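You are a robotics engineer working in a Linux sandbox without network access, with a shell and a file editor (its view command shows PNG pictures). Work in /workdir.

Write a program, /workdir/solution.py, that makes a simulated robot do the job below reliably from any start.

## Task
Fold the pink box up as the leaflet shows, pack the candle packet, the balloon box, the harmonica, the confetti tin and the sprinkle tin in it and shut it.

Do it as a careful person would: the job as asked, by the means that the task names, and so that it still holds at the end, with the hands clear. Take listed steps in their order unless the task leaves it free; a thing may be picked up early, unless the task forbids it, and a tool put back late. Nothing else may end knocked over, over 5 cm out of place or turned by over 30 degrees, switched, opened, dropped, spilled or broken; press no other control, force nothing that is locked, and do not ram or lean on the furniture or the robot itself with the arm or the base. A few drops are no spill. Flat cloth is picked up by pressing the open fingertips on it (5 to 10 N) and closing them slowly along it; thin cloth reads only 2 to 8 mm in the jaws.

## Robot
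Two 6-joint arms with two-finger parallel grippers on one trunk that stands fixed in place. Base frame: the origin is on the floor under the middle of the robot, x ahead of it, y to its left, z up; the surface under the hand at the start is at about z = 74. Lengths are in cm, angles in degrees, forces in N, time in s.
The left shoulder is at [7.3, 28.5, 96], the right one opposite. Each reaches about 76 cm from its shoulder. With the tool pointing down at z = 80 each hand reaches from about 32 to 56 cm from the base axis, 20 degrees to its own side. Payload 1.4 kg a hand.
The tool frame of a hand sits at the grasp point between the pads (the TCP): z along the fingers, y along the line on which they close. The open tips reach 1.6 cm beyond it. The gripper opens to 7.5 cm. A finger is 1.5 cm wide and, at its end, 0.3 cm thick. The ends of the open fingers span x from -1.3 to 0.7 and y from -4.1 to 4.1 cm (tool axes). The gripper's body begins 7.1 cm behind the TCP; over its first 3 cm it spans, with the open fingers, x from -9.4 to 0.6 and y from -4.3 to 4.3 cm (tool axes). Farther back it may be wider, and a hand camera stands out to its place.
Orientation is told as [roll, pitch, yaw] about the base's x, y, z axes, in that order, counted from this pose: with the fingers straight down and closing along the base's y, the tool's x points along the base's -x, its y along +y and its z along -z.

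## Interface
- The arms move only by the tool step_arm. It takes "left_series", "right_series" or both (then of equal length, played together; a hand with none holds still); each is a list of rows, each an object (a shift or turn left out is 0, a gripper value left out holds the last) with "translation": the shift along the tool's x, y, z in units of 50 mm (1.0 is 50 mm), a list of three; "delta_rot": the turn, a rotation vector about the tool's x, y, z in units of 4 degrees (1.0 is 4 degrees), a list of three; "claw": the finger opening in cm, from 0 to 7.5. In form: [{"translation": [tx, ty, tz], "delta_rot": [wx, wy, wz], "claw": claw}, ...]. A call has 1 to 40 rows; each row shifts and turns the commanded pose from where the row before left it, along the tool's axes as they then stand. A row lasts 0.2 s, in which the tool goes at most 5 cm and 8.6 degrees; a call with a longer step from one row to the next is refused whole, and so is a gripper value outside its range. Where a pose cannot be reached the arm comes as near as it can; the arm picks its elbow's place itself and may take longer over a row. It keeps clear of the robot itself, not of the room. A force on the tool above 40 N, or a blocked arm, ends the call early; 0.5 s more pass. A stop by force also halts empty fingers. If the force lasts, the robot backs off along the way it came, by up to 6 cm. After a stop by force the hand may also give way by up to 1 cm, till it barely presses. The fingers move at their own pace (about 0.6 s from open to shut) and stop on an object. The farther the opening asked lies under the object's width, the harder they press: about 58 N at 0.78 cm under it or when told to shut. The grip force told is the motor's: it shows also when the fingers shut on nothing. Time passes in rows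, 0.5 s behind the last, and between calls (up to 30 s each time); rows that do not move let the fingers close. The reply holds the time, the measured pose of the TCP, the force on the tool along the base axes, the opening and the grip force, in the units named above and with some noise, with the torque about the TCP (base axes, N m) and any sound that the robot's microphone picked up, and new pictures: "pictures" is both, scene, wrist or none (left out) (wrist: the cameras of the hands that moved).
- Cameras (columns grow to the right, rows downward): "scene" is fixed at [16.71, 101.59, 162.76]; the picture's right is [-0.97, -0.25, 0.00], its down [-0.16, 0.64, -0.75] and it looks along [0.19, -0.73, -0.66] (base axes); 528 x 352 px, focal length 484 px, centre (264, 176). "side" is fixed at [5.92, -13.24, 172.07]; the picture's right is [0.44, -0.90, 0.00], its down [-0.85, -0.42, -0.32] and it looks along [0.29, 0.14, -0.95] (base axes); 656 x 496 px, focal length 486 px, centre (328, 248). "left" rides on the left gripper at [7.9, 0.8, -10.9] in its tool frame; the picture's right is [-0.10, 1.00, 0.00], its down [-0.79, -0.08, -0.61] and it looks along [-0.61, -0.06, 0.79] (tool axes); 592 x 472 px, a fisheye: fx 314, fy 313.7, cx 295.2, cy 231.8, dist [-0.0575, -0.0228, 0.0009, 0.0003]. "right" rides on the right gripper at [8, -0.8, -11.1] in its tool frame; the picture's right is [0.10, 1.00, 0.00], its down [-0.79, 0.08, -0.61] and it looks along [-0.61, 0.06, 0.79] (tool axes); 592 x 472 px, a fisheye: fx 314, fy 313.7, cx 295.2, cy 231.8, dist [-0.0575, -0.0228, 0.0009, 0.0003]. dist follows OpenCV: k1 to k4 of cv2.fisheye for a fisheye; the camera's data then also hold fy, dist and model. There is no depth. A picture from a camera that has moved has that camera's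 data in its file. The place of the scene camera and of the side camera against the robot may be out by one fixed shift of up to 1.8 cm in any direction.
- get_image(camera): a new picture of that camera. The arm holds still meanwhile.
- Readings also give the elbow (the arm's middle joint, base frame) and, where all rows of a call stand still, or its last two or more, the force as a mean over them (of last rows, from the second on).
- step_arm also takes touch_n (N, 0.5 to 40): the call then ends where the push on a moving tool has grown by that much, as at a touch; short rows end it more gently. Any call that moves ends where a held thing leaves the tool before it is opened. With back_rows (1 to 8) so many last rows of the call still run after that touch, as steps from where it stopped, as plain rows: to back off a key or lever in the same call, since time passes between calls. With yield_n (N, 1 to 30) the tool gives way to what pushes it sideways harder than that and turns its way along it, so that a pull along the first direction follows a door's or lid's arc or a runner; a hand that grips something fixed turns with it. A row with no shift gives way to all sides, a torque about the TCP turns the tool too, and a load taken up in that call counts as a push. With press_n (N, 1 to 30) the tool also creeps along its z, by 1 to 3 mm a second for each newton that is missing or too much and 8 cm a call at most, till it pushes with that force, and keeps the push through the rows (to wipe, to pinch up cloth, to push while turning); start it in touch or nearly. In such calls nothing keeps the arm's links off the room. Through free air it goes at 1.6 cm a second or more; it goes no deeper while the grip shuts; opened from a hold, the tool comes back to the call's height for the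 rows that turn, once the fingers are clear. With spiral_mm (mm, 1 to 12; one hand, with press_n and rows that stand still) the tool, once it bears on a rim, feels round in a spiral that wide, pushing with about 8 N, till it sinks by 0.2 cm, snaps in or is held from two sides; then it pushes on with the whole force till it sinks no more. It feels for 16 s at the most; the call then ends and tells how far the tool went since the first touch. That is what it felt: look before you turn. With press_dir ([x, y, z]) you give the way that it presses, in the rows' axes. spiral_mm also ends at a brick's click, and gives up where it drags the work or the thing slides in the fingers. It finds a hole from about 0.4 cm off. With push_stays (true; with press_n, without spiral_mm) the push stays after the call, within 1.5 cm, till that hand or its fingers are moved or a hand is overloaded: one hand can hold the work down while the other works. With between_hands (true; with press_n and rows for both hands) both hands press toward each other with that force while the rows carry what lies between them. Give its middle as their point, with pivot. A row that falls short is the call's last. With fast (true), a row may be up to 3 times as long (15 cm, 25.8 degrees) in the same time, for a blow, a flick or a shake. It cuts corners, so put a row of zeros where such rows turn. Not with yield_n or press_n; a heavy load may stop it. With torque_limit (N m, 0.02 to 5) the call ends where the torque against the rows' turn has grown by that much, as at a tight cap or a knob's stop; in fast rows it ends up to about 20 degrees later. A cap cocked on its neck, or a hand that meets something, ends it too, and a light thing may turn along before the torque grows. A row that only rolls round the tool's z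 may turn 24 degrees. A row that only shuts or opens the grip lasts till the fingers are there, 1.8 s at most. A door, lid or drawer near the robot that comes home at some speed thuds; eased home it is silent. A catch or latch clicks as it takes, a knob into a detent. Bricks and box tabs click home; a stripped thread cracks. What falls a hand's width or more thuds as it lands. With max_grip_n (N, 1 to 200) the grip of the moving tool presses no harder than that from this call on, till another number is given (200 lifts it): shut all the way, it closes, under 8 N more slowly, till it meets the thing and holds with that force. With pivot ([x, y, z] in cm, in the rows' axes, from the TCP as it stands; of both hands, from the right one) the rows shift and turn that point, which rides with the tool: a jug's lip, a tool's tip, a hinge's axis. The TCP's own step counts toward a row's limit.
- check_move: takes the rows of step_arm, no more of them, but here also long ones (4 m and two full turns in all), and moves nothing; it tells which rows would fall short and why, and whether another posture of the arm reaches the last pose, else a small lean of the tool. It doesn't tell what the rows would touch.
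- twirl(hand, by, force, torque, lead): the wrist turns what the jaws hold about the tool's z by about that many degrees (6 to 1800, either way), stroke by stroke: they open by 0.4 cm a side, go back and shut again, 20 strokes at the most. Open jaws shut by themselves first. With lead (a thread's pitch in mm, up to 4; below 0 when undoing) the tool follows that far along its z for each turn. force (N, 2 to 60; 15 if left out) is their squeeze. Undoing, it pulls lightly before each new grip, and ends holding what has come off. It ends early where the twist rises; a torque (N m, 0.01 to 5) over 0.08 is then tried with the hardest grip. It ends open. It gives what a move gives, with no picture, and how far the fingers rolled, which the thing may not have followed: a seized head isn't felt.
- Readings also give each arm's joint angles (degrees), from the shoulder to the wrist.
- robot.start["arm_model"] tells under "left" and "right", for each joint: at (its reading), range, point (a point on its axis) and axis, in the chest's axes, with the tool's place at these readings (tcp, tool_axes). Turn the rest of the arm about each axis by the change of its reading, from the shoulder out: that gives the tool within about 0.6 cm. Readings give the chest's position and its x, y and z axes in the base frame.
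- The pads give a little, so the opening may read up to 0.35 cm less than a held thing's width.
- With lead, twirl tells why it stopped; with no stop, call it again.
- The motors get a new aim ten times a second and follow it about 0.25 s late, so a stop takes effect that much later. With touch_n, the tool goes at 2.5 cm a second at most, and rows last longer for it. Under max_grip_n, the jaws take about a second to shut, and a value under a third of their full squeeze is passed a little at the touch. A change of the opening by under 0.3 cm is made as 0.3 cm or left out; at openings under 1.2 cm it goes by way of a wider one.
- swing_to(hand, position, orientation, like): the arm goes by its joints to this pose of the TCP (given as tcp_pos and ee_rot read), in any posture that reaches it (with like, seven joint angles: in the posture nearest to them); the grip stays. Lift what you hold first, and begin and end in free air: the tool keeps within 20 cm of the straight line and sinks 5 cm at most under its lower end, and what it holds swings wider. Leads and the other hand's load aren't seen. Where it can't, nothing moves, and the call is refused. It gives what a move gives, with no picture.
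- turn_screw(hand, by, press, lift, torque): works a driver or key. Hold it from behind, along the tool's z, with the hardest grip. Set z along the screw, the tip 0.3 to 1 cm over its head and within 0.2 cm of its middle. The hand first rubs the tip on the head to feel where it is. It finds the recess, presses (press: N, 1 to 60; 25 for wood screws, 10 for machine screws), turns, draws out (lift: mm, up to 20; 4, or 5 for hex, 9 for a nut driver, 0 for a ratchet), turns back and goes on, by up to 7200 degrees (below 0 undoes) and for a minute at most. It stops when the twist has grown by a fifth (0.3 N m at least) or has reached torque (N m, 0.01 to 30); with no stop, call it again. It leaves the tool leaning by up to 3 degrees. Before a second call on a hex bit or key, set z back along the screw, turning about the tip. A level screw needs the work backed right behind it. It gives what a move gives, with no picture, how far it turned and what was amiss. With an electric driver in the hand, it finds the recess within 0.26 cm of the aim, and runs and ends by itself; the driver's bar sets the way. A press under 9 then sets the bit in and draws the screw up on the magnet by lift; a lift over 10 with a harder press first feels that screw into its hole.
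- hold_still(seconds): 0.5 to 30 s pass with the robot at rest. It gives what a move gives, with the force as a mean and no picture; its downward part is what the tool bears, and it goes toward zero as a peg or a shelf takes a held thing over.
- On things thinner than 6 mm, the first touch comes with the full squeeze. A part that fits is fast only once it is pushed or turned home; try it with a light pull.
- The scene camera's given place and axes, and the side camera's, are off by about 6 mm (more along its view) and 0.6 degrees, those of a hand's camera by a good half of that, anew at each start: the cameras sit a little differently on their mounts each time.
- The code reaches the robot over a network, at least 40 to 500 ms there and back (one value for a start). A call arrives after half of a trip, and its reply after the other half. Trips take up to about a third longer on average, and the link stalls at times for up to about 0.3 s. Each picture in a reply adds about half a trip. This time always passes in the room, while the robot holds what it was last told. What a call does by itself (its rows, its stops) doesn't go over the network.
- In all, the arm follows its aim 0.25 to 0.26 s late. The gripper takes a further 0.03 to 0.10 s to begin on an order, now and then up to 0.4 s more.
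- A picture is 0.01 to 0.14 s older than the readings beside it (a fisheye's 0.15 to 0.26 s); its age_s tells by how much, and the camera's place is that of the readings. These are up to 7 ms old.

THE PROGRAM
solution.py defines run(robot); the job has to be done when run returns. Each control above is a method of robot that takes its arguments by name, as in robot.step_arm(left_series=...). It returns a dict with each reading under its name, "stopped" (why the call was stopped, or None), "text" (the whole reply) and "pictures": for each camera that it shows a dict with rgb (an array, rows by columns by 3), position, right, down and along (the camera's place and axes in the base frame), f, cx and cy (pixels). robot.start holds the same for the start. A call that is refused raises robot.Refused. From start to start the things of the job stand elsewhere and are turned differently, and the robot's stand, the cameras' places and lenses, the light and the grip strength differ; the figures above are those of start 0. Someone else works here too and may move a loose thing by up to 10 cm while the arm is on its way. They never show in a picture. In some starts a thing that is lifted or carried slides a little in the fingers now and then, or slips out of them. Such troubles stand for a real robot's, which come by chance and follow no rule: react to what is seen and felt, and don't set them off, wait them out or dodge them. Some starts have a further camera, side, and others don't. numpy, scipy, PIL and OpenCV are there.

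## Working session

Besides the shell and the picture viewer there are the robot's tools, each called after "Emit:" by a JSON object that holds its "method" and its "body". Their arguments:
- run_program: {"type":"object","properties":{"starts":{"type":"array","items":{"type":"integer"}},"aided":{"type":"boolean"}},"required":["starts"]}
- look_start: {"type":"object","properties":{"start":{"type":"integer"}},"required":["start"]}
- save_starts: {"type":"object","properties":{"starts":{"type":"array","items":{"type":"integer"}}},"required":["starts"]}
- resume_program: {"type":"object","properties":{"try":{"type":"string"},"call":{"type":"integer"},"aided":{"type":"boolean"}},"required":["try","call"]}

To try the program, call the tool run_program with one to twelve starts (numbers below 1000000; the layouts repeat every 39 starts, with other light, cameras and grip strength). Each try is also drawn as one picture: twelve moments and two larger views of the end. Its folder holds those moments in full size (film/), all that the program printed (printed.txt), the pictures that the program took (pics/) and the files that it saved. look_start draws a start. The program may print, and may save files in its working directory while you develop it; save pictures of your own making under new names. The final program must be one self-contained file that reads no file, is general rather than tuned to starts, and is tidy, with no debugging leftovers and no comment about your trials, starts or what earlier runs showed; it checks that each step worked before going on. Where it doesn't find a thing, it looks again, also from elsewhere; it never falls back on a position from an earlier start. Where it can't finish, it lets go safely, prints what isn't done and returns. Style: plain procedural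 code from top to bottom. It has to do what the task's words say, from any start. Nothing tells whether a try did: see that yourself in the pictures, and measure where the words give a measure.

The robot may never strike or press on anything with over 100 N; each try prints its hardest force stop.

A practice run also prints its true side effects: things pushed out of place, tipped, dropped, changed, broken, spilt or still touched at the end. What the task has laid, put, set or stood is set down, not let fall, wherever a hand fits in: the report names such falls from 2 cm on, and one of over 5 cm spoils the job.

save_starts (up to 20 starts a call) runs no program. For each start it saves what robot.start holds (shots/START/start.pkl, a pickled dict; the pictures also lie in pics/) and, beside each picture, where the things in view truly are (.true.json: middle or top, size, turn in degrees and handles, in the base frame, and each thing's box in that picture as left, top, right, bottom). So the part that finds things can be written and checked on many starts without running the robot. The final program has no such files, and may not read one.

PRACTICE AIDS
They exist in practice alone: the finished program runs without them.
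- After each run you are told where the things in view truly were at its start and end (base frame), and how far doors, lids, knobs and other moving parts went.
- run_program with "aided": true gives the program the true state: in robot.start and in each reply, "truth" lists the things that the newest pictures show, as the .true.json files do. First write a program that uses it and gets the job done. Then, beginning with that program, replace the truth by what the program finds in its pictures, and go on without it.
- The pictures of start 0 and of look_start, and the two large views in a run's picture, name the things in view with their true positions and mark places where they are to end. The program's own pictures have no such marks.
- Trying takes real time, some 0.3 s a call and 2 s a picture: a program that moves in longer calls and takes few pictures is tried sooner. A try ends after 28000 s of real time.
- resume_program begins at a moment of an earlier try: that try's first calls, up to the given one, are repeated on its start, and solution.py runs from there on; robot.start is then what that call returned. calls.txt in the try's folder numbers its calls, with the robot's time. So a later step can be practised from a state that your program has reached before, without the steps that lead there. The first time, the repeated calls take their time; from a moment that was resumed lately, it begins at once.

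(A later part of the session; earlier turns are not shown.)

```bash
cd /workdir && cat src/1_arm.py src/2_model.py
```

```text
"""Folds the pink mailer box from its flat blank, packs five party things into it and shuts it.

Lengths are in cm, angles in degrees, forces in N; poses are 4 x 4 matrices.
The box's frame lies under the middle of its floor, with x along the front wall and y toward the lid.
"""
from itertools import cycle

import cv2
import numpy as np
from scipy.ndimage import map_coordinates
from scipy.optimize import least_squares
from scipy.spatial.transform import Rotation

HANDS = ('left', 'right')
SIGN = {'left': -1, 'right': 1}
TABLE = 74.0

robot = None
arm = {hand: {} for hand in HANDS}      # calibration, aim and queued rows of each arm
world = {'angles': {}, 'things': {}, 'shots': []}     # the latest reply and all that has been seen


class Trouble(Exception):
    """A move or a look went wrong; the step may be tried again."""


class Unfinished(Exception):
    """A step could not be done."""


# ---------------------------------------------------------------- geometry

def sin(a):
    return np.sin(np.radians(a))


def cos(a):
    return np.cos(np.radians(a))


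def atan(y, x):
    return np.degrees(np.arctan2(y, x))


def rx(a):
    return np.array([[1, 0, 0], [0, cos(a), -sin(a)], [0, sin(a), cos(a)]])


def ry(a):
    return np.array([[cos(a), 0, sin(a)], [0, 1, 0], [-sin(a), 0, cos(a)]])


def rz(a):
    return np.array([[cos(a), -sin(a), 0], [sin(a), cos(a), 0], [0, 0, 1]])


def turn(vector):
    return Rotation.from_rotvec(np.radians(vector)).as_matrix()


def rotvec(R):
    return np.degrees(Rotation.from_matrix(R).as_rotvec())


def frame(R=np.eye(3), p=(0, 0, 0)):
    T = np.eye(4)
    T[:3, :3], T[:3, 3] = R, p
    return T


def inv(T):
    return frame(T[:3, :3].T, -T[:3, :3].T @ T[:3, 3])


def put(T, points):
    return np.asarray(points, float) @ T[:3, :3].T + T[:3, 3]


def shift(T, by):
    return frame(T[:3, :3], T[:3, 3] + by)


def at(R, place, point=(0, 0, 1.6)):
    """The pose with axes R that has its own point (the fingertips) at a place."""
    return frame(R, np.asarray(place, float) - R @ np.asarray(point, float))


def gap(A, B):
    return np.linalg.norm(A[:3, 3] - B[:3, 3]), np.linalg.norm(rotvec(A[:3, :3].T @ B[:3, :3]))


def blend(A, B, s, about=(0, 0, 1.6)):
    R = A[:3, :3] @ turn(s * rotvec(A[:3, :3].T @ B[:3, :3]))
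    return at(R, (1 - s) * put(A, about) + s * put(B, about), about)


def yaw_of(T):
    return atan(T[1, 0], T[0, 0])


# ---------------------------------------------------------------- the arms

DOWN = np.diag([-1., 1., -1.])
FLANGE = np.array([[0, 0, 1.], [0, 1, 0], [-1, 0, 0]])
LIMITS = np.array([[-148, 173], [-88, 118], [2, 175], [-88, 88], [2, 178], [-118, 118.]])
STIFFNESS = np.radians([80, 80, 80, 10, 10, 10.])       # N m per degree
PLAY = np.array([.25, .75, .45, .38, .4, .4])           # how far friction lets a joint trail
BACKLASH = np.array([-.15, -.05, 0, 0, -.05, -.05])
MOST_SAG = 12.5

# Forearm, wrist and hand as balls (x, y, z, radius); the last two are the fingers.
BALLS = [np.array([(x, 0, 5 + x / 24, 4.) for x in np.linspace(2, 24.5, 7)]),
         np.array([(7.4, 0, 5, 4.3), (3.5, 0, 3, 3.8), (7.4, 0, 0, 4.2)]),
         np.array([(-4.4, 0, -13, 3.5), (-4.4, 0, -10, 3.5),
                   *[(x, y, -8.5, 2.2) for x in (-7.5, -4.4, -1.3) for y in (-3, 3)],
                   (8, 0, -11.5, 2.5), (4, 0, -12, 1.5), (-2, 0, -4.5, 2.5), (-.7, 0, -1.5, 1.3)])]
RADII = np.concatenate([b[:, 3] for b in BALLS])


def other(hand):
    return HANDS[hand == 'left']


def shoulder(hand):
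    return np.array([6., -30. * SIGN[hand], 96.])


def bearing(hand, place):
    return atan(place[1] - shoulder(hand)[1], place[0] - shoulder(hand)[0])


def links(hand, q):
    """Frames of forearm, wrist and tool, and a point on and the axis of each joint."""
    g = SIGN[hand]
    A = rz(g * q[0])
    B = A @ ry(q[1])
    C = B @ ry(q[2] - 90)
    D = C @ ry(q[3])
    E = D @ rz(-g * (q[4] - 90))
    F = E @ rx(g * q[5])
    p2 = shoulder(hand) + A @ [2, 0, 0]
    p3 = p2 + B @ [0, 0, 26.4]
    p4 = p3 + C @ [24.5, 0, 6.]
    p5 = p4 + D @ [7.4, 0, 0]
    frames = [frame(C, p3), frame(D, p4), frame(F @ FLANGE, p5 + F @ [16.63, 0, -4.4])]
    axes = np.array([[0, 0, g], A[:, 1], A[:, 1], A[:, 1], -g * D[:, 2], g * E[:, 0]])
    return frames, np.array([shoulder(hand), p2, p3, p4, p5, p5]), axes


def pose_of(hand, q):
    return links(hand, q)[0][2]


def joints_of(hand, T):
    """Joint angles for a tool pose, or None where it is too far."""
    g = SIGN[hand]
    F = T[:3, :3] @ FLANGE.T
    wrist = T[:3, 3] - F @ [16.63, 0, -4.4] - shoulder(hand)
    swing = atan(wrist[1], wrist[0])
    G = rz(-swing) @ F
    side = np.degrees(np.arcsin(np.clip(G[1, 0], -1, 1)))
    pitch = (atan(-G[2, 0], G[0, 0]) + 100) % 360 - 100
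    X = (ry(pitch) @ rz(side)).T @ G
    u = np.hypot(wrist[0], wrist[1]) - 2 - 7.4 * cos(pitch)
    v = wrist[2] + 7.4 * sin(pitch)
    upper, fore = 26.4, np.hypot(24.5, 6)
    c = (u * u + v * v - upper ** 2 - fore ** 2) / (2 * upper * fore)
    if abs(c) > 1:
        return None
    elbow = np.degrees(np.arccos(c))
    q2 = atan(u, v) - atan(fore * sin(elbow), upper + fore * c)
    q3 = elbow + atan(6, 24.5)
    return np.array([g * swing, q2, q3, pitch - q2 - q3 + 90, 90 - g * side, g * atan(X[2, 1], X[1, 1])])


def margin(q):
    return -99 if q is None else float(np.min(np.minimum(q - LIMITS[:, 0], LIMITS[:, 1] - q)))


def balls(hand, q):
    return np.concatenate([put(T, b[:, :3]) for T, b in zip(links(hand, q)[0], BALLS)])


def clearance(hand, q):
    """Room between an arm and the other one."""
    A, B = balls(hand, q), balls(other(hand), joints_of(other(hand), arm[other(hand)]['aim']))
    return float((np.linalg.norm(A[:, None] - B[None], axis=2) - RADII[:, None] - RADII).min())


def trunk_room(hand, q):
    return (balls(hand, q - arm[hand]['offset'])[7:, 0] - RADII[7:]).min() - 17


def ease(hand, T):
    """How comfortably a hand takes a pose: below 0 it cannot, from 15 on it is at ease."""
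    q = joints_of(hand, T)
    if q is None:
        return -99
    table_room = (balls(hand, q)[:-2, 2] - RADII[:-2]).min() - TABLE - .3
    return min(15, margin(q), q[2] - 25, 3 * clearance(hand, q), 6 * trunk_room(hand, q), 10 * table_room)


def choose(hand, poses, leans=(0, 15, 30, 38, -15, -30)):
    """The flip and lean of the hand at which all of poses(flip, lean) are easiest."""
    ways = [(flip, lean) for flip in (1, -1) for lean in leans]
    return max(ways, key=lambda way: min(ease(hand, T) for T in poses(*way)) - abs(way[1]) / 10)


def tool(heading, lean=0, tilt=0, spin=0):
    return rz(heading) @ ry(-lean) @ rx(tilt) @ rz(spin) @ DOWN


def read_joints(hand):
    now = world['now']
    roll, pitch, yaw = now[hand + '_ee_rot']
    q = joints_of(hand, frame(rz(yaw) @ ry(pitch) @ rx(roll) @ DOWN, now[hand + '_tcp_pos']))
    coarse = np.delete(np.array(now[hand + '_joint angles'], float), 2)
    return q if q is not None and np.abs(q - coarse).max() < .5 else coarse


def true_joints(hand):
    return read_joints(hand) + arm[hand]['offset'] + BACKLASH * arm[hand]['way']


def where(hand):
    return pose_of(hand, true_joints(hand))


def opening(hand):
    return world['now'][hand + '_grip_width']


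def friction(q):
    return np.array([.25, .42 + .45 * max(0, sin(q[1])), .45, .38, .4, .4])


def sag(hand, q, force, point):
    """The joints' deflection while a point of the tool exerts a force."""
    frames, points, axes = links(hand, q)
    return (axes * np.cross(put(frames[2], point) - points, force)).sum(1) / 100 / STIFFNESS


# ---------------------------------------------------------------- moving

def row_between(A, B):
    D = inv(A) @ B
    return {'translation': (D[:3, 3] / 5).tolist(), 'delta_rot': (rotvec(D[:3, :3]) / 4).tolist()}


def rows_between(A, B, least=1):
    distance, angle = gap(A, B)
    count = max(least, int(max(distance / 4.9, angle / 8.4)) + 1)
    way = [blend(A, B, s, (0, 0, 0)) for s in np.linspace(0, 1, count + 1)]
    return [row_between(a, b) for a, b in zip(way, way[1:])]


def row_pose(row):
    return frame(turn(4 * np.array(row['delta_rot'])), 5 * np.array(row['translation']))


def still():
    return {'translation': [0., 0., 0.], 'delta_rot': [0., 0., 0.]}


def rest_here(hand):
    """Takes the place where the arm stands as its command."""
    arm[hand].update(command=pose_of(hand, read_joints(hand)), aim=where(hand), sag=np.zeros(6), lead=np.zeros(6), rows=[])


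def sync(hand):
    """Gives the arm a command that is known exactly."""
    q = read_joints(hand)
    T = pose_of(hand, q)
    rest_here(hand)
    try:
        world['now'] = robot.swing_to(hand=hand, position=T[:3, 3].tolist(), like=np.insert(q, 2, 0).tolist(),
                                      orientation=Rotation.from_matrix(T[:3, :3] @ DOWN).as_euler('xyz', degrees=True).tolist())
    except robot.Refused:
        pass


def go(hand, T=None, push=(0, 0, 0), point=(0, 0, 1.6), claw=None, step=3., rows=1, joint=False, more=0):
    """Queues rows that take a hand to T, where a point of it exerts the force push (None: the same as before).

    The joints are soft, so the command leads each one by its friction and by its sag under that force.
    In steps under 2 cm the fingers move along with the rows, else they start at once.
    """
    a = arm[hand]
    A = a['aim']
    T = A if T is None else T
    qa, qb = joints_of(hand, A), joints_of(hand, T)
    if margin(qb) < 0 or qa is None:
        raise Trouble(f'the {hand} hand cannot reach its aim')
    sag0, claw0, last = a['sag'], a['claw'], qa + a['sag']
    sag1 = more + (sag0 if push is None else sag(hand, qb, np.asarray(push, float), point))
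    sag1 = sag1 / max(1, np.abs(sag1).max() / MOST_SAG)
    while trunk_room(hand, qb + sag1) < .5 < trunk_room(hand, qb):
        sag1 = .93 * sag1

    def between(s):
        return pose_of(hand, qa + (qb - qa) * s) if joint else blend(A, T, s)

    fine = [between(s) for s in np.linspace(0, 1, 9)]
    longest = max(max(d / step, t / 5.5) for d, t in map(gap, fine, fine[1:]))
    count = max(rows, int(np.ceil(8 * longest)), int(np.ceil(np.abs(sag1 - sag0).max() / 2.5)))
    shares = [i / count for i in range(1, count + 1)]
    if step >= 2 and count >= 3:
        shares[-1:] = [1 - .4 / count, 1 - .1 / count, 1]
    for s in shares:
        q = joints_of(hand, between(s))
        if margin(q) < 0:
            raise Trouble(f'the {hand} hand cannot pass on its way')
        q = q + sag0 + (sag1 - sag0) * s
        a['lead'] = np.clip(a['lead'] + 6 * (q - last), -PLAY, PLAY)
        command = pose_of(hand, q - a['offset'] + a['lead'] / PLAY * (friction(q) - BACKLASH))
        a['rows'] += rows_between(a['command'], command)
        a['command'], last = command, q
        if claw is not None:
            a['rows'][-1]['claw'] = a['claw'] = float(np.clip(claw if step >= 2 else claw0 + (claw - claw0) * s, 0, 7.5))
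    a.update(aim=T, sag=sag1, way=a['lead'] / PLAY)


def wait(hand, rows=1):
    arm[hand]['rows'] += [still() for _ in range(rows)]


def rejoin(hand, done, left):
    """Rows that lead back into a series which ended early."""
    command = arm[hand]['command']
    for row in left[::-1]:
        command = command @ inv(row_pose(row))
    rows = rows_between(pose_of(hand, read_joints(hand)), command, 4)
    claws = [row['claw'] for row in done if 'claw' in row]
    if claws:
        rows[-1]['claw'] = claws[-1]
    return rows + left


def send(rest=1, **options):
    """Plays the queued rows of both hands."""
    queue = {hand: arm[hand]['rows'] for hand in HANDS if arm[hand]['rows']}
    for hand in queue:
        arm[hand]['rows'] = []
    for _ in range(12):
        if not queue:
            return
        count = max(map(len, queue.values())) + rest
        queue = {hand: rows + [still()] * (count - len(rows)) for hand, rows in queue.items()}
        try:
            world['now'] = robot.step_arm(**{hand + '_series': rows[:40] for hand, rows in queue.items()}, **options)
        except robot.Refused as why:
            raise Trouble(f'a move was refused: {why}')
        world['heard'] += str(world['now'].get('heard') or '')
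        why = world['now']['stopped'] or next((str(v) for k, v in world['now'].items() if 'out of reach' in k), None)
        if not why:
            queue, rest = {hand: rows[40:] for hand, rows in queue.items() if count > 40}, 0
        elif 'left the tool' in why and not world.get('carrying'):
            done = int(why.split()[3])
            for hand in HANDS:
                if hand in queue or np.abs(arm[hand]['sag']).max() > .3:
                    queue[hand] = rejoin(hand, queue.get(hand, [])[:done], queue.get(hand, [])[done:])
                else:
                    rest_here(hand)
        else:
            raise Trouble(why)
    raise Trouble('a move kept ending early')


def settle(hand):
    """Corrects each joint by its reading till the free fingertips are where they were sent."""
    send()
    a = arm[hand]
    for _ in range(3):
        if np.linalg.norm(put(where(hand), [0, 0, 1.6]) - put(a['aim'], [0, 0, 1.6])) < .15:
            return
        q, error, command = read_joints(hand), lack(hand), joints_of(hand, a['command'])
        if command is None:
            return
        large = np.abs(error) > [.08, .12, .12, .25, .25, .3]
        way = np.where(large, np.sign(error), a['way'])
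        better = np.where((command - q) * error > 0, command + error, q + error + way * friction(q))
        T = pose_of(hand, np.where(large, better, command))
        a.update(rows=rows_between(a['command'], T), command=T, way=way, lead=way * PLAY)
        send()


def lack(hand):
    return joints_of(hand, arm[hand]['aim']) - true_joints(hand)


def above(hand, T, rise):
    """T raised, leaning outward as far as the reach needs."""
    heading, place = bearing(hand, T[:3, 3]), put(T, [0, 0, 1.6]) + [0, 0, rise]
    for lean in range(0, 60, 3):
        U = at(rz(heading) @ ry(-lean) @ rz(-heading) @ T[:3, :3], place)
        q = joints_of(hand, U)
        if margin(q) > 3 and q[2] > 35:
            return U
    return shift(T, [0, 0, rise])


def lift_off(hand, rise=8):
    """Unloads a hand and raises it."""
    go(hand, step=1, rows=2)
    go(hand, above(hand, arm[hand]['aim'], rise))


def route(hand, T, claw=None):
    """Goes to T by the joints, bending the way round the other arm if need be."""
    qa, qb = joints_of(hand, arm[hand]['aim']), joints_of(hand, T)
    if qa is None or margin(qb) < 0:
        raise Trouble(f'the {hand} hand cannot reach its aim')
    ways = []
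    for aside_by in (0, 5, 10, 15):
        for outward in (0, 7, 14):
            bulge = np.array([-aside_by, outward, -1.3 * outward, .3 * outward, 0, 0])
            way = [qa + (qb - qa) * s + bulge * min(1, 3 * s, 3 - 3 * s) for s in np.linspace(0, 1, 10)]
            room = min(min(2.5, clearance(hand, q), trunk_room(hand, q), margin(q), q[2] - 20) for q in way[1:-1])
            ways.append((room - (aside_by + outward) / 100, way[3::3] if bulge.any() else way[-1:]))
    for q in max(ways, key=lambda way: way[0])[1]:
        go(hand, pose_of(hand, q), claw=claw, joint=True)


def hover(hand, T, claw=None, height=6.):
    """Brings a hand over the pose T, passing high enough over the box."""
    A = arm[hand]['aim']
    card = card_points()
    for level in np.arange(max(TABLE + 9, T[2, 3] + height), TABLE + 26, 3.):
        start, end = above(hand, A, level - A[2, 3]) if level > A[2, 3] + .5 else A, above(hand, T, level - T[2, 3])
        qa, qb = joints_of(hand, start), joints_of(hand, end)
        if qa is None or qb is None or min(room_over(card, hand, qa + (qb - qa) * s) for s in np.linspace(.1, .9, 9)) > .5:
            break
    if start is not A:
        go(hand, start)
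    route(hand, end, claw)
    if level > T[2, 3] + height + 3:
        go(hand, above(hand, T, height))
    send()


def room_over(points, hand, q):
    """Room between a hand, its open fingers included, and some points."""
    tips = put(pose_of(hand, q), [(0, y, z) for y in (-4, 0, 4) for z in (.6, -2)])
    centres, radii = np.r_[balls(hand, q)[7:], tips], np.r_[RADII[7:], np.ones(6)]
    return float((np.linalg.norm(centres[:, None] - points[None], axis=2) - radii[:, None]).min())


def aside(hand):
    """Takes a hand out of the other one's way."""
    place = np.array([32, -38 * SIGN[hand], TABLE + 18])
    hover(hand, frame(tool(bearing(hand, place)), place), height=0)


def recover():
    """Lets go and raises both hands after a move that went wrong."""
    world['carrying'] = False
    for hand in HANDS:
        rest_here(hand)
    for hand in HANDS:
        try:
            if arm[hand]['aim'][2, 3] < TABLE + 12:
                go(hand, claw=min(7.5, opening(hand) + 1.5))
                wait(hand, 2)
                go(hand, above(hand, arm[hand]['aim'], 8), step=1.5)
                send(max_grip_n=200)
        except Trouble:
            rest_here(hand)
        sync(hand)


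def insist(what, done, action, tries=4):
    """Repeats an action till a look shows that it has worked."""
    for attempt in range(tries + 1):
        try:
            if done():
                return
            if attempt < tries:
                action()
        except Trouble as why:
            print(f'{what}: {why}')
            recover()
    raise Unfinished(what)


# ---------------------------------------------------------------- the box

THICK = .26
WALL = 3.92


def mirrored(half):
    return half + [(-x, y) for x, y in half[::-1]]


# Each panel of the flat blank: the panel it hangs on, a point and the direction of its crease, its outline.
PANELS = {
    'base': (None, (0, 0), (1, 0), mirrored([(9.65, -6.65), (9.65, 6.65)])),
    'front': ('base', (0, -6.65), (-1, 0), mirrored([(9.75, -6.65), (9.75, -10.57)])),
    'top': ('front', (0, -10.57), (-1, 0), mirrored([(9.35, -10.57), (9.35, -11.24)])),
    'inner': ('top', (0, -11.24), (-1, 0),
              mirrored([(9.3, -11.24), (9.1, -14.95), (7.1, -14.95), (6.9, -15.28), (3.8, -15.28), (3.6, -14.95)])),
    'back': ('base', (0, 6.65), (1, 0), mirrored([(9.55, 6.65), (9.55, 10.57)])),
    'lid': ('back', (0, 10.57), (1, 0), mirrored([(9.1, 10.57), (9.1, 22.89)])),
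    'flap': ('lid', (0, 22.89), (1, 0), mirrored([(8.45, 22.89), (7.35, 25.9)]))}
for sx, end in ((-1, 'L'), (1, 'R')):
    for name, parent, point, axis, outline in (
            ('side', 'base', (sx * 9.65, 0), (0, -sx), [(9.65, -6.33), (13.55, -6.33), (13.55, 6.33), (9.65, 6.33)]),
            ('front ear', 'side' + end, (sx * 11.6, -6.33), (-1, 0),
             [(9.95, -6.33), (9.95, -11.25), (12.4, -11.25), (13.35, -9.4), (13.35, -6.33)]),
            ('back ear', 'side' + end, (sx * 11.6, 6.33), (1, 0), [(9.9, 6.33), (13.3, 6.33), (13.3, 8.9), (12.3, 10.85), (9.9, 10.85)]),
            ('wing', 'lid', (sx * 9.22, 17.5), (0, -sx), [(9.1, 11.1), (10.2, 11.7), (11.3, 13.), (12.1, 14.7), (12.1, 21.05), (9.1, 22.2)])):
        PANELS[name + end] = (parent, point, axis, [(sx * x, y) for x, y in outline])


def angle(name):
    """How far a crease is folded; the hood is the wall top and the inner wall taken as one panel."""
    if name == 'hood':
        _, y, z = polar(.67, angle('top')) + polar(3.71, angle('top') + angle('inner'))
        return atan(z, y)
    return world['angles'].get(name, 0.)


def folded(angles):
    """For each panel the pose that takes it from the flat blank to its place, in the box's frame."""
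    poses = {'base': np.eye(4)}
    for name, (parent, point, axis, _) in list(PANELS.items())[1:]:
        pivot = (*point, THICK / 2)
        poses[name] = poses[parent] @ at(turn(np.array([*axis, 0]) * angles.get(name, 0.)), pivot, pivot)
    return poses


def crease(name, along=0.):
    """Frame of a crease: x along it, y out along the unfolded panel, z toward the inside."""
    parent, point, axis, _ = PANELS['top' if name == 'hood' else name]
    axes = np.c_[[*axis, 0.], [-axis[1], axis[0], 0], [0, 0, 1]]
    return world['box'] @ folded(world['angles'])[parent] @ frame(axes, [*point, THICK / 2]) @ frame(p=[along, 0, 0])


def polar(radius, degrees, off=0.):
    """A point of a crease's cross-section; off is its distance from the outer face of a panel at that angle."""
    return np.array([0, radius * cos(degrees) + off * sin(degrees), radius * sin(degrees) - off * cos(degrees)])


def outline_points(outline, spacing):
    """Points round an outline, anticlockwise, and its direction at each."""
    corners = np.array(outline)
    if cv2.contourArea(corners.astype(np.float32), oriented=True) < 0:
        corners = corners[::-1]
    points, directions = [], []
    for a, b in zip(corners, np.roll(corners, -1, 0)):
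        length = np.linalg.norm(b - a)
        count = max(1, int(length / spacing))
        points += [a + (b - a) * (i + .5) / count for i in range(count)]
        directions += [(b - a) / length] * count
    return np.array(points), np.array(directions)


def at_height(points, z):
    return np.c_[points, np.full(len(points), z)]


def card_points(box=None):
    """Points all over the box as it now stands."""
    points = []
    for name, T in folded(world['angles']).items():
        rim = outline_points(PANELS[name][3], 1.2)[0]
        shares = (1, .66, .33) if name == 'lid' else (1,)
        points += [put(T, at_height(rim.mean(0) + s * (rim - rim.mean(0)), THICK)) for s in shares]
    return put(world['box'] if box is None else box, np.concatenate(points))
```

```bash
cd /workdir && cat src/3_see.py src/6_main.py src/9_dev.py
```

```text
# ---------------------------------------------------------------- seeing

SEEN_TIPS = np.array([[.62, -3.9, 1.55], [.62, 3.9, 1.55]])
TEAL = np.array([.77, 1., .955])
MAP_CORNER, MAP_SIZE = np.array([10., -48.]), (72, 110)
RIMS = {name: outline_points(panel[3], .45) for name, panel in PANELS.items()}


def project(picture, camera, points):
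    x, y, z = np.moveaxis(put(inv(camera), points), -1, 0)
    if picture.get('model') == 'fisheye':
        radius = np.hypot(x, y) + 1e-9
        t = np.minimum(np.arctan2(radius, z), 1.45)
        scale = t * np.polyval([*picture['dist'][::-1], 1], t * t) / radius
    else:
        scale = 1 / np.maximum(z, 1e-3)
    return np.stack([picture['cx'] + picture['f'] * x * scale,
                     picture['cy'] + picture.get('fy', picture['f']) * y * scale], -1)


def camera_of(picture):
    u, _, v = np.linalg.svd(np.array([picture['right'], picture['down'], picture['along']], float).T)
    return frame(u @ v, picture['position'])


def eye(hand):
    return where(hand) @ arm[hand]['mount']


def coloured(picture, hand):
    """Adds to a picture how pink it is and its hues: red and blue against green, and the brightness against the table's."""
    smooth = cv2.GaussianBlur(picture['rgb'].astype(np.float32), (0, 0), .8) + 4
    teal = (smooth[..., 1] > 1.13 * smooth[..., 0]) & (smooth[..., 1] > 45)
    if teal.mean() > .08:
        arm[hand]['white'] = np.median(smooth[teal], 0) / TEAL
    red, green, blue = np.moveaxis(smooth / arm[hand].get('white', 110), -1, 0)
    return {**picture, 'pink': smooth[..., 0] - smooth[..., 1], 'teal': teal.astype(np.float32),
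            'hues': np.dstack([np.log(red / green), np.log(blue / green), (red + green + blue) / 3]).astype(np.float32)}


def take(hand):
    return coloured(robot.get_image(camera=hand)['pictures'][hand], hand)


def from_above(picture, camera, image, z, step):
    """An image of a picture laid onto the level z; its rows run along x and its columns along y."""
    x, y = np.meshgrid(*(np.arange(a, a + size, step) for a, size in zip(MAP_CORNER, MAP_SIZE)), indexing='ij')
    pixels = project(picture, camera, np.dstack([x, y, np.full(x.shape, z)])).astype(np.float32)
    return cv2.remap(image, pixels, None, cv2.INTER_LINEAR)


def silhouette(picture, camera, poses):
    mask = np.zeros(picture['rgb'].shape[:2], np.uint8)
    for name, (rim, _) in RIMS.items():
        for z in (0, THICK / 2, THICK):
            pixels = project(picture, camera, put(poses[name], at_height(rim, z)))
            cv2.fillPoly(mask, [np.round(pixels * 16).astype(np.int32)], 1, shift=4)
    return mask


def find_edges(picture, camera, angles, width):
    """Points of the model's silhouette, each with the pink edge found across it and the normal there."""
    poses = folded(angles)
    mask, found = silhouette(picture, camera, poses), []
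    for name, (rim, along) in RIMS.items():
        points, outward = at_height(rim, THICK), at_height(along[:, ::-1] * [1, -1], 0)
        viewer = put(inv(poses[name]), camera[:3, 3])
        points[(((viewer - points) * outward).sum(1) > 0) == (viewer[2] > 0), 2] = 0.
        pixels = project(picture, camera, put(poses[name], points))
        tangent = project(picture, camera, put(poses[name], points + .1 * at_height(along, 0))) - pixels
        normal = tangent[:, ::-1] * [1, -1] / (np.linalg.norm(tangent, axis=1)[:, None] + 1e-9)
        ahead, behind = (np.maximum(*[map_coordinates(mask, (pixels + side * d * normal).T[::-1], order=0, cval=1) for d in (3, 6)])
                         for side in (1, -1))
        normal[ahead > behind] *= -1
        steps = np.arange(-width - 4, width + 4.01, .5)
        across = pixels[:, None] + steps[None, :, None] * normal[:, None]
        value = map_coordinates(picture['pink'], [across[..., 1], across[..., 0]], order=1)
        drop = (value[:, :-4] - value[:, 4:])[:, 5:-5]
        i, k = np.arange(len(rim)), np.clip(drop.argmax(1), 1, drop.shape[1] - 2)
        bend = np.minimum(drop[i, k - 1] - 2 * drop[i, k] + drop[i, k + 1], -1e-3)
        offset = steps[k + 7] + .5 * np.clip(.5 * (drop[i, k - 1] - drop[i, k + 1]) / bend, -1, 1)
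        good = (ahead != behind) & (value[i, k + 1] > 15) & (value[i, k + 13] < -10)
        if good.any():
            found.append((name, points[good], (pixels + offset[:, None] * normal)[good], normal[good]))
    return found


def misfit(picture, camera, angles, found):
    poses = folded(angles)
    return np.concatenate([np.zeros(0)] + [((project(picture, camera, put(poses[name], points)) - pixels) * normal).sum(1)
                                           for name, points, pixels, normal in found])


def fit_camera(picture, camera, widths=(25, 20, 12, 6, 4, 3)):
    """The camera's pose in the box's frame that lays the model's silhouette on the picture."""
    def moved(x):
        return frame(turn(x[3:]) @ camera[:3, :3], camera[:3, 3] + x[:3])

    x, angles = np.zeros(6), world['angles']
    for width in widths:
        found = find_edges(picture, moved(x), angles, width)
        x = least_squares(lambda x: np.r_[misfit(picture, moved(x), angles, found), x / [1, 1, 1, 2, 2, 2]],
                          x, loss='soft_l1', f_scale=width / 6).x
    return moved(x), found, misfit(picture, moved(x), angles, found)


def tip_pixels(picture, hand):
    """Where the tips of the open fingers show in their own camera."""
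    bright, tips = cv2.GaussianBlur(picture['rgb'].astype(np.float32).max(2), (0, 0), .7), []
    for x, y in np.round(project(picture, arm[hand]['given mount'], SEEN_TIPS)).astype(int):
        patch = cv2.resize(bright[y - 24:y + 40, x - 32:x + 32], None, fx=4, fy=4, interpolation=cv2.INTER_CUBIC)
        dark = patch < (np.percentile(patch[200:], 15) + np.median(patch[:120])) / 2
        count, labels, stats, _ = cv2.connectedComponentsWithStats(dark.astype(np.uint8))
        if count < 2:
            return None
        v, u = np.nonzero(labels == 1 + stats[1:, 4].argmax())
        top = v < v.min() + 12
        tips.append([x - 32.5 + (u[top].mean() + .5) / 4, y - 24.5 + (v[top].mean() + .5) / 4])
    return np.array(tips)


def calibrate():
    """Fits the joints' offsets, the cameras' mounts and the places of the box to all survey pictures."""
    def unpack(x):
        arms = {hand: (part[:6], arm[hand]['given mount'] @ frame(turn(part[9:]), part[6:9]))
                for hand, part in zip(HANDS, x[:24].reshape(2, 12))}
        return arms, [T @ frame(rz(yaw), [dx, dy, 0]) for T, (dx, dy, yaw) in zip(world['places'], x[24:].reshape(-1, 3))]

    def errors(x):
        arms, places = unpack(x)
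        parts = [x[:24] / np.tile([2, 2, 2, 2, 2, 3, .3, .3, .3, .4, .4, .4], 2), x[24:] / 10]
        for hand, place, q, points, pixels, normal in world['shots']:
            camera = inv(places[place]) @ pose_of(hand, q + arms[hand][0]) @ arms[hand][1]
            parts.append(((project(arm[hand]['lens'], camera, points) - pixels) * normal).sum(1) / 6)
        for hand in HANDS:
            if arm[hand]['tips']:
                parts.append((project(arm[hand]['lens'], arms[hand][1], SEEN_TIPS) - np.median(arm[hand]['tips'], 0)).ravel() / .7)
        return np.concatenate(parts)

    arms, world['places'] = unpack(least_squares(errors, np.zeros(24 + 3 * len(world['places']))).x)
    world['box'] = world['places'][-1]
    for hand in HANDS:
        a = arm[hand]
        q = joints_of(hand, a['aim']) - a['offset']
        a['offset'], a['mount'] = arms[hand]
        a['aim'] = pose_of(hand, q + a['offset'])


VIEWS = [(2, 3, 14, 0, 0, 0), (0, 0, 9, 10, 25, 55), (3, 8, 10, 30, -25, -55),
         (0, -5, 8, 0, -25, 50), (2, 2, 9, 35, 20, -20), (-3, 3, 9, 5, 10, -65)]


def survey(hand, views=VIEWS):
    """Pictures the box from several postures and calibrates the arm on it."""
    for x, y, z, lean, tilt, spin in views:
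        place = put(world['box'], [x, y, z])
        out = (place - shoulder(hand)) * [1, 1, 0]
        place -= out * (1 - np.clip(np.linalg.norm(out), 28, 50) / np.linalg.norm(out))
        poses = [frame(tool(bearing(hand, place), more, tilt, spin), place) for more in range(lean, 60, 5)]
        pose = next((T for T in poses if ease(hand, T) > 6), None)
        if pose is None:
            continue
        route(hand, pose, 7.5)
        send(rest=2)
        picture = take(hand)
        tips = tip_pixels(picture, hand)
        if tips is not None:
            arm[hand]['tips'].append(tips)
        _, found, error = fit_camera(picture, inv(world['box']) @ eye(hand))
        if len(error) > 70 and np.sqrt(np.mean(error ** 2)) < 1.1:
            poses = folded(world['angles'])
            points = np.concatenate([put(poses[name], points) for name, points, _, _ in found])
            pixels, normal = (np.concatenate([edge[k] for edge in found]) for k in (2, 3))
            world['shots'].append((hand, len(world['places']) - 1, true_joints(hand) - arm[hand]['offset'],
                                   points[::2], pixels[::2], normal[::2]))
            calibrate()
    aside(hand)


def overview(hand, x, y, lean):
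    """A picture from high above a place."""
    place = np.array([x, y, TABLE + 19])
    poses = [at(tool(bearing(hand, place), more), place) for more in range(lean, 60, 4)]
    route(hand, next((T for T in poses if ease(hand, T) > 3), poses[0]), 7.5)
    send(rest=2)
    return take(hand)


def match_box(picture, camera, box, turns):
    """Lays the model, turned by each of some angles, over the picture; returns how well it fits at best and where."""
    step, half, fits = .5, 56, []
    evidence = np.clip(picture['pink'] / 20, -1, 1) * (picture['teal'] + (picture['pink'] > 15))
    seen = np.pad(from_above(picture, camera, evidence, TABLE, step), half)
    poses = folded(world['angles'])
    for by in turns:
        T, model = box @ frame(rz(by)), np.zeros((2 * half + 1, 2 * half + 1), np.uint8)
        for name, panel in PANELS.items():
            rays = put(T @ poses[name], at_height(panel[3], THICK)) - camera[:3, 3]
            shadow = camera[:2, 3] + rays[:, :2] * (TABLE - camera[2, 3]) / np.minimum(rays[:, 2:], -3)
            cv2.fillPoly(model, [np.round((shadow - box[:2, 3]) / step + half).astype(np.int32)[:, ::-1]], 1)
        rim = cv2.dilate(model, np.ones((13, 13), np.uint8)) - model
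        score = cv2.matchTemplate(seen, model.astype(np.float32) - rim, cv2.TM_CCORR) / (model.sum() + rim.sum())
        cell = np.unravel_index(score.argmax(), score.shape)
        fits.append((score.max(), frame(T[:3, :3], [*(MAP_CORNER + step * np.array(cell)), TABLE])))
    return max(fits, key=lambda fit: fit[0])


def find_blank():
    """Finds the flat blank roughly, and again from right above it."""
    box = frame(p=[44, 20, TABLE])
    for x, y in ((38, 20), (30, 30), (45, 5), (48, 35)):
        score, box = match_box(overview('left', x, y, 20), eye('left'), box, range(0, 360, 4))
        if score > .45:
            score, box = match_box(overview('left', box[0, 3] - 5, box[1, 3] + 4, 20), eye('left'), box, range(0, 360, 3))
        if score > .65:
            world.update(box=box, places=[box])
            return
    raise Unfinished('finding the blank')


def begin():
    world.update(now=robot.start, heard='')
    for hand in HANDS:
        picture = robot.start['pictures'][hand]
        mount = inv(pose_of(hand, read_joints(hand))) @ camera_of(picture)
        arm[hand].update({'offset': np.zeros(6), 'way': np.zeros(6), 'claw': opening(hand), 'mount': mount, 'given mount': mount, 'tips': [],
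                          'lens': {key: value for key, value in picture.items() if key != 'rgb'}})
    for hand in HANDS:
        sync(hand)


# ---------------------------------------------------------------- the job

LEFT_SPOT, MIDDLE_SPOT = 27., 14.


def prepare():
    begin()
    find_blank()
    aside('right')
    survey('left')
    survey('right')
    scan_table(THINGS, 5)
    world['room'] = table_room()
    world['lane'] = choose_lane()


def choose_lane():
    """The x at which the box is folded: near 40, with room on the table all along."""
    return max(np.arange(36, 47.), key=lambda x: min(12, *(room_at(x + 3, y) for y in range(0, 44, 4))) - abs(x - 40) / 10)


def raise_sides():
    first = max(('sideL', 'sideR'), key=lambda name: bending_ease(name, best_flip(name)) + 2 * (name == 'sideL'))
    if bending_ease(first, best_flip(first)) < 16:
        bend(first, 110, 29)
        bring(float(np.clip(world['box'][0, 3], world['lane'], 44)), LEFT_SPOT)
    bend(first, 110, 53)
    if first == 'sideL':
        bend('sideR', 110, 53, (min(world['lane'], 39), LEFT_SPOT))
    else:
        bend('sideL', 110, 53, (max(world['lane'], 42), LEFT_SPOT - 3))


def fold_front_ears():
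    bring(world['lane'], LEFT_SPOT)
    for end in 'LR':
        insist('folding a front ear', lambda: angle('front ear' + end) > 55, lambda: sweep_ear(end))


def crease_hood():
    bend('hood', 114, 45, (world['lane'], LEFT_SPOT))


def close_front():
    bring(min(world['lane'], 40), MIDDLE_SPOT)
    world['places'].append(world['box'])
    survey('left', VIEWS[1:4])
    survey('right')
    insist('locking the front wall', lambda: angle('inner') > 80 and angle('top') > 85, lock_front, tries=3)


def crease_lid():
    for name, peak, goal in (('flap', 104, 53), ('wingL', 160, 87), ('wingR', 160, 87)):
        bend(name, peak, goal, (world['lane'], MIDDLE_SPOT))


def raise_back():
    bring(min(world['lane'], 40), MIDDLE_SPOT)
    aside('left')
    hold_side(-1)
    for end in 'RL':
        insist('folding a back ear', lambda: angle('back ear' + end) > 85, lambda: tuck_ear(end))
    lift_lid()
    stand_lid()
    free_side(-1)


def place_box():
    aside('right')
    bring(min(world['lane'], 42), 2.5, 10)
    aside('left')


def pack_all():
    for name in THINGS:
        pack(name)


def shut():
    insist('shutting the lid', lambda: lid_turn() > 170, shut_lid)
    for hand in HANDS:
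        aside(hand)


STEPS = [prepare, clear_way, raise_sides, fold_front_ears, crease_hood, close_front, crease_lid, raise_back, place_box, pack_all, shut]


def run(the_robot):
    global robot
    robot = the_robot
    try:
        for step in STEPS:
            step()
    except (Trouble, Unfinished) as why:
        recover()
        print(f'Not done: {why}')


# ================================================================ DEV ONLY
import pickle, os, time, traceback
np.set_printoptions(precision=1, suppress=True, linewidth=200, legacy='1.25')
NAME = {'sideL': 'left side', 'sideR': 'right side', 'front earL': 'left front ear', 'front earR': 'right front ear', 'back earL': 'left back ear',
        'back earR': 'right back ear', 'front': 'front wall', 'top': 'wall top', 'inner': 'inner wall', 'back': 'back wall', 'lid': 'lid',
        'flap': 'lid flap', 'wingL': 'left lid wing', 'wingR': 'right lid wing'}
SHORT = {n: n.replace('front ear', 'fe').replace('back ear', 'be').replace('side', 's').replace('wing', 'w').replace('front', 'fr').replace('inner', 'in') for n in NAME}


class Rec:
    def __init__(s, r):
        s.angles = {}; s.r, s.start, s.Refused, s.n, s.f, s.truth = r, r.start, r.Refused, 0, open('log.pkl', 'wb'), r.start.get('truth')

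    def note(s, *what):
        pickle.dump(what, s.f); s.f.flush()

    def __getattr__(s, name):
        def call(**k):
            rep = getattr(s.r, name)(**k); s.n += 1
            s.truth = rep.get('truth') or s.truth
            s.angles.update(true_angles())
            s.note('call', s.n, name, k, {a: b for a, b in rep.items() if a != 'pictures'})
            if rep.get('heard'): log(f"<{rep['heard']}>")
            if rep.get('stopped'): log(f"<STOP {s.n} {rep['stopped'][:70]}>")
            return rep
        return call


def log(*a):
    print(*a, end=' ', file=LOG, flush=True)


def truth():
    return {t['name'].replace('pink box ', ''): t for t in robot.truth or []}


def true_box():
    b = truth().get('pink box')
    return b and frame(rz(b['yaw']), [*b['centre'][:2], TABLE])


def true_angles():
    t = truth()
    return {n: t[m]['now'] for n, m in NAME.items() if m in t}


def snap(kind, hand, names, picture):
    robot.note(kind, robot.n, hand, names, dict(eye=eye(hand), tool=where(hand), box=world['box'].copy(), angles=dict(world['angles']), claw=opening(hand),
               other=where(other(hand)), other_claw=opening(other(hand)), gauge=world.get('gauge'), truth=robot.truth, lens=arm[hand]['lens'], step=world.get('step')))


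def true_look(hand, *names):
    send()
    picture = take(hand); snap('look', hand, names, picture)
    if true_box() is not None:
        world['box'] = world['gauge'] @ true_box()
    world['angles'].update(robot.angles)
    names = [k for m in names for k in (HOOD if m == 'hood' else (m,))]; b = truth().get('pink box')
    log(f"[{robot.n}", *[f"{SHORT[k]}={true_angles()[k]:.0f}" if k in true_angles() else SHORT[k] + '?' for k in names],
        '?' if not b else '@%.0f,%.0f/%.0f' % (*b['centre'][:2], b['yaw']) + (f" tilt{b['tilt']}" if b['tilt'] > 1 else '') + ']')


def true_find_blank():
    world['box'] = true_box(); world['places'] = [world['box']]
    x = world['box'][0, 3]; world['lane'] = float(max(min(x + 3, 40), 37, x - 10.5))


_calibrate = calibrate
def calibrate():
    _calibrate()
    if true_box() is not None: world['gauge'] = world['box'] @ inv(true_box())
    log('c')


_note_things = note_things
def note_things(picture, hand):
    snap('things', hand, (), picture) if 'box' in world else None
    before = dict(world['things']); r = _note_things(picture, hand); t = truth()
    if world['step'] != 'prepare':
        log('(' + ' '.join(f"{n[:3]}" + ('' if n not in t else '%.1f' % np.linalg.norm(world['things'][n][:2, 3] - put(world.get('gauge', np.eye(4)), t[n]['centre'])[:2])) for n in r) + ')')
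    return r


WATCHING = []
def traced(fn):
    def wrap(*a, **k):
        log(fn.__name__ + ('' if not a or not isinstance(a[0], str) else '(' + a[0] + ')'))
        on = fn.__name__ in WATCH
        if not DRY and not any(arm[h]['rows'] for h in HANDS) and fn.__name__ not in ('swing', 'recover'): save(f'{robot.n}_{fn.__name__}')
        if on: WATCHING.append(fn.__name__)
        try: r = fn(*a, **k)
        finally:
            if on: WATCHING.pop()
        if isinstance(r, float): log(f'>{r:.0f}')
        return r
    wrap.__name__ = fn.__name__
    return wrap


_send = send
def send(*a, **k):
    hands = [h for h in HANDS if arm[h]['rows']]
    if not (WATCHING and hands) or DRY: return _send(*a, **k)
    _send(*a, **k); h = hands[0]; robot.get_image(camera=SPY or h); t = true_angles(); b = truth().get('pink box'); n = world['now']
    B = world['gauge'] @ true_box() if b else world['box']
    log(f"\n  <{robot.n}", *[f"{SHORT[k]}={t[k]:.0f}" for k in SHOW if k in t], '' if not b else '@%.1f,%.1f/%.0f t%d' % (*b['centre'][:2], b['yaw'], b['tilt']),
        h[0], put(inv(B) @ where(h), [0, 0, 1.6]), 'F', -np.round(B[:3, :3].T @ n[h + '_contact_force']), 'w%.1f>' % n[h + '_grip_width'])


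for _n in 'shut_lid prise stroke carry sweep_ear anchor raise_front stand_near_side stand_far_side roll_hood squeeze_front press_home hold_side free_side tuck_ear lift_lid stand_lid push_lid recover swing move_thing scan_table hook_front'.split():
    if _n in globals(): globals()[_n] = traced(globals()[_n])


def save(name):
    pickle.dump((arm, {**world, 'now': {k: v for k, v in world['now'].items() if k != 'pictures'}}, robot.n), open(name + '.ck', 'wb'))


def restore(path):
    a, w, robot.n = pickle.load(open('/workdir/runs/' + path + '.ck', 'rb'))
    arm.update(a); world.update(w)
    if 'left_tcp_pos' in robot.start: world['now'] = robot.start


def run(the_robot):
    global robot, LOG
    LOG = open('trace.txt', 'w'); robot = Rec(the_robot); steps = STEPS
    names = [s.__name__ for s in STEPS]
    if RESUME:
        restore(RESUME); tag = RESUME.split('/')[1]
        steps = STEPS[names.index(tag) + 1:] if tag in names else ([first] if 'first' in globals() else []) + STEPS[names.index(world['step']) + ('first' in globals()):]
    try:
        for step in steps:
            world['step'] = step.__name__; log(f'\n{step.__name__.upper()} {robot.n}:'); step(); send(); save(step.__name__)
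            if step.__name__ == UNTIL: break
        print('end', robot.n, {SHORT[k]: round(v) for k, v in world['angles'].items()})
    except (Trouble, Unfinished) as why:
        log('\nFAILED', why, [f.name for f in traceback.extract_tb(why.__traceback__)][1:]); print('FAILED in', world['step'], robot.n, str(why)[:100])
        if not DRY: recover()
DRY = False
_print = print
def print(*a, **k):
    (_print if 'file' in k or a[0] == 'end' or a[0] == 'FAILED in' else lambda *a: log('{', str(a[0])[:90], '}'))(*a, **k)
```

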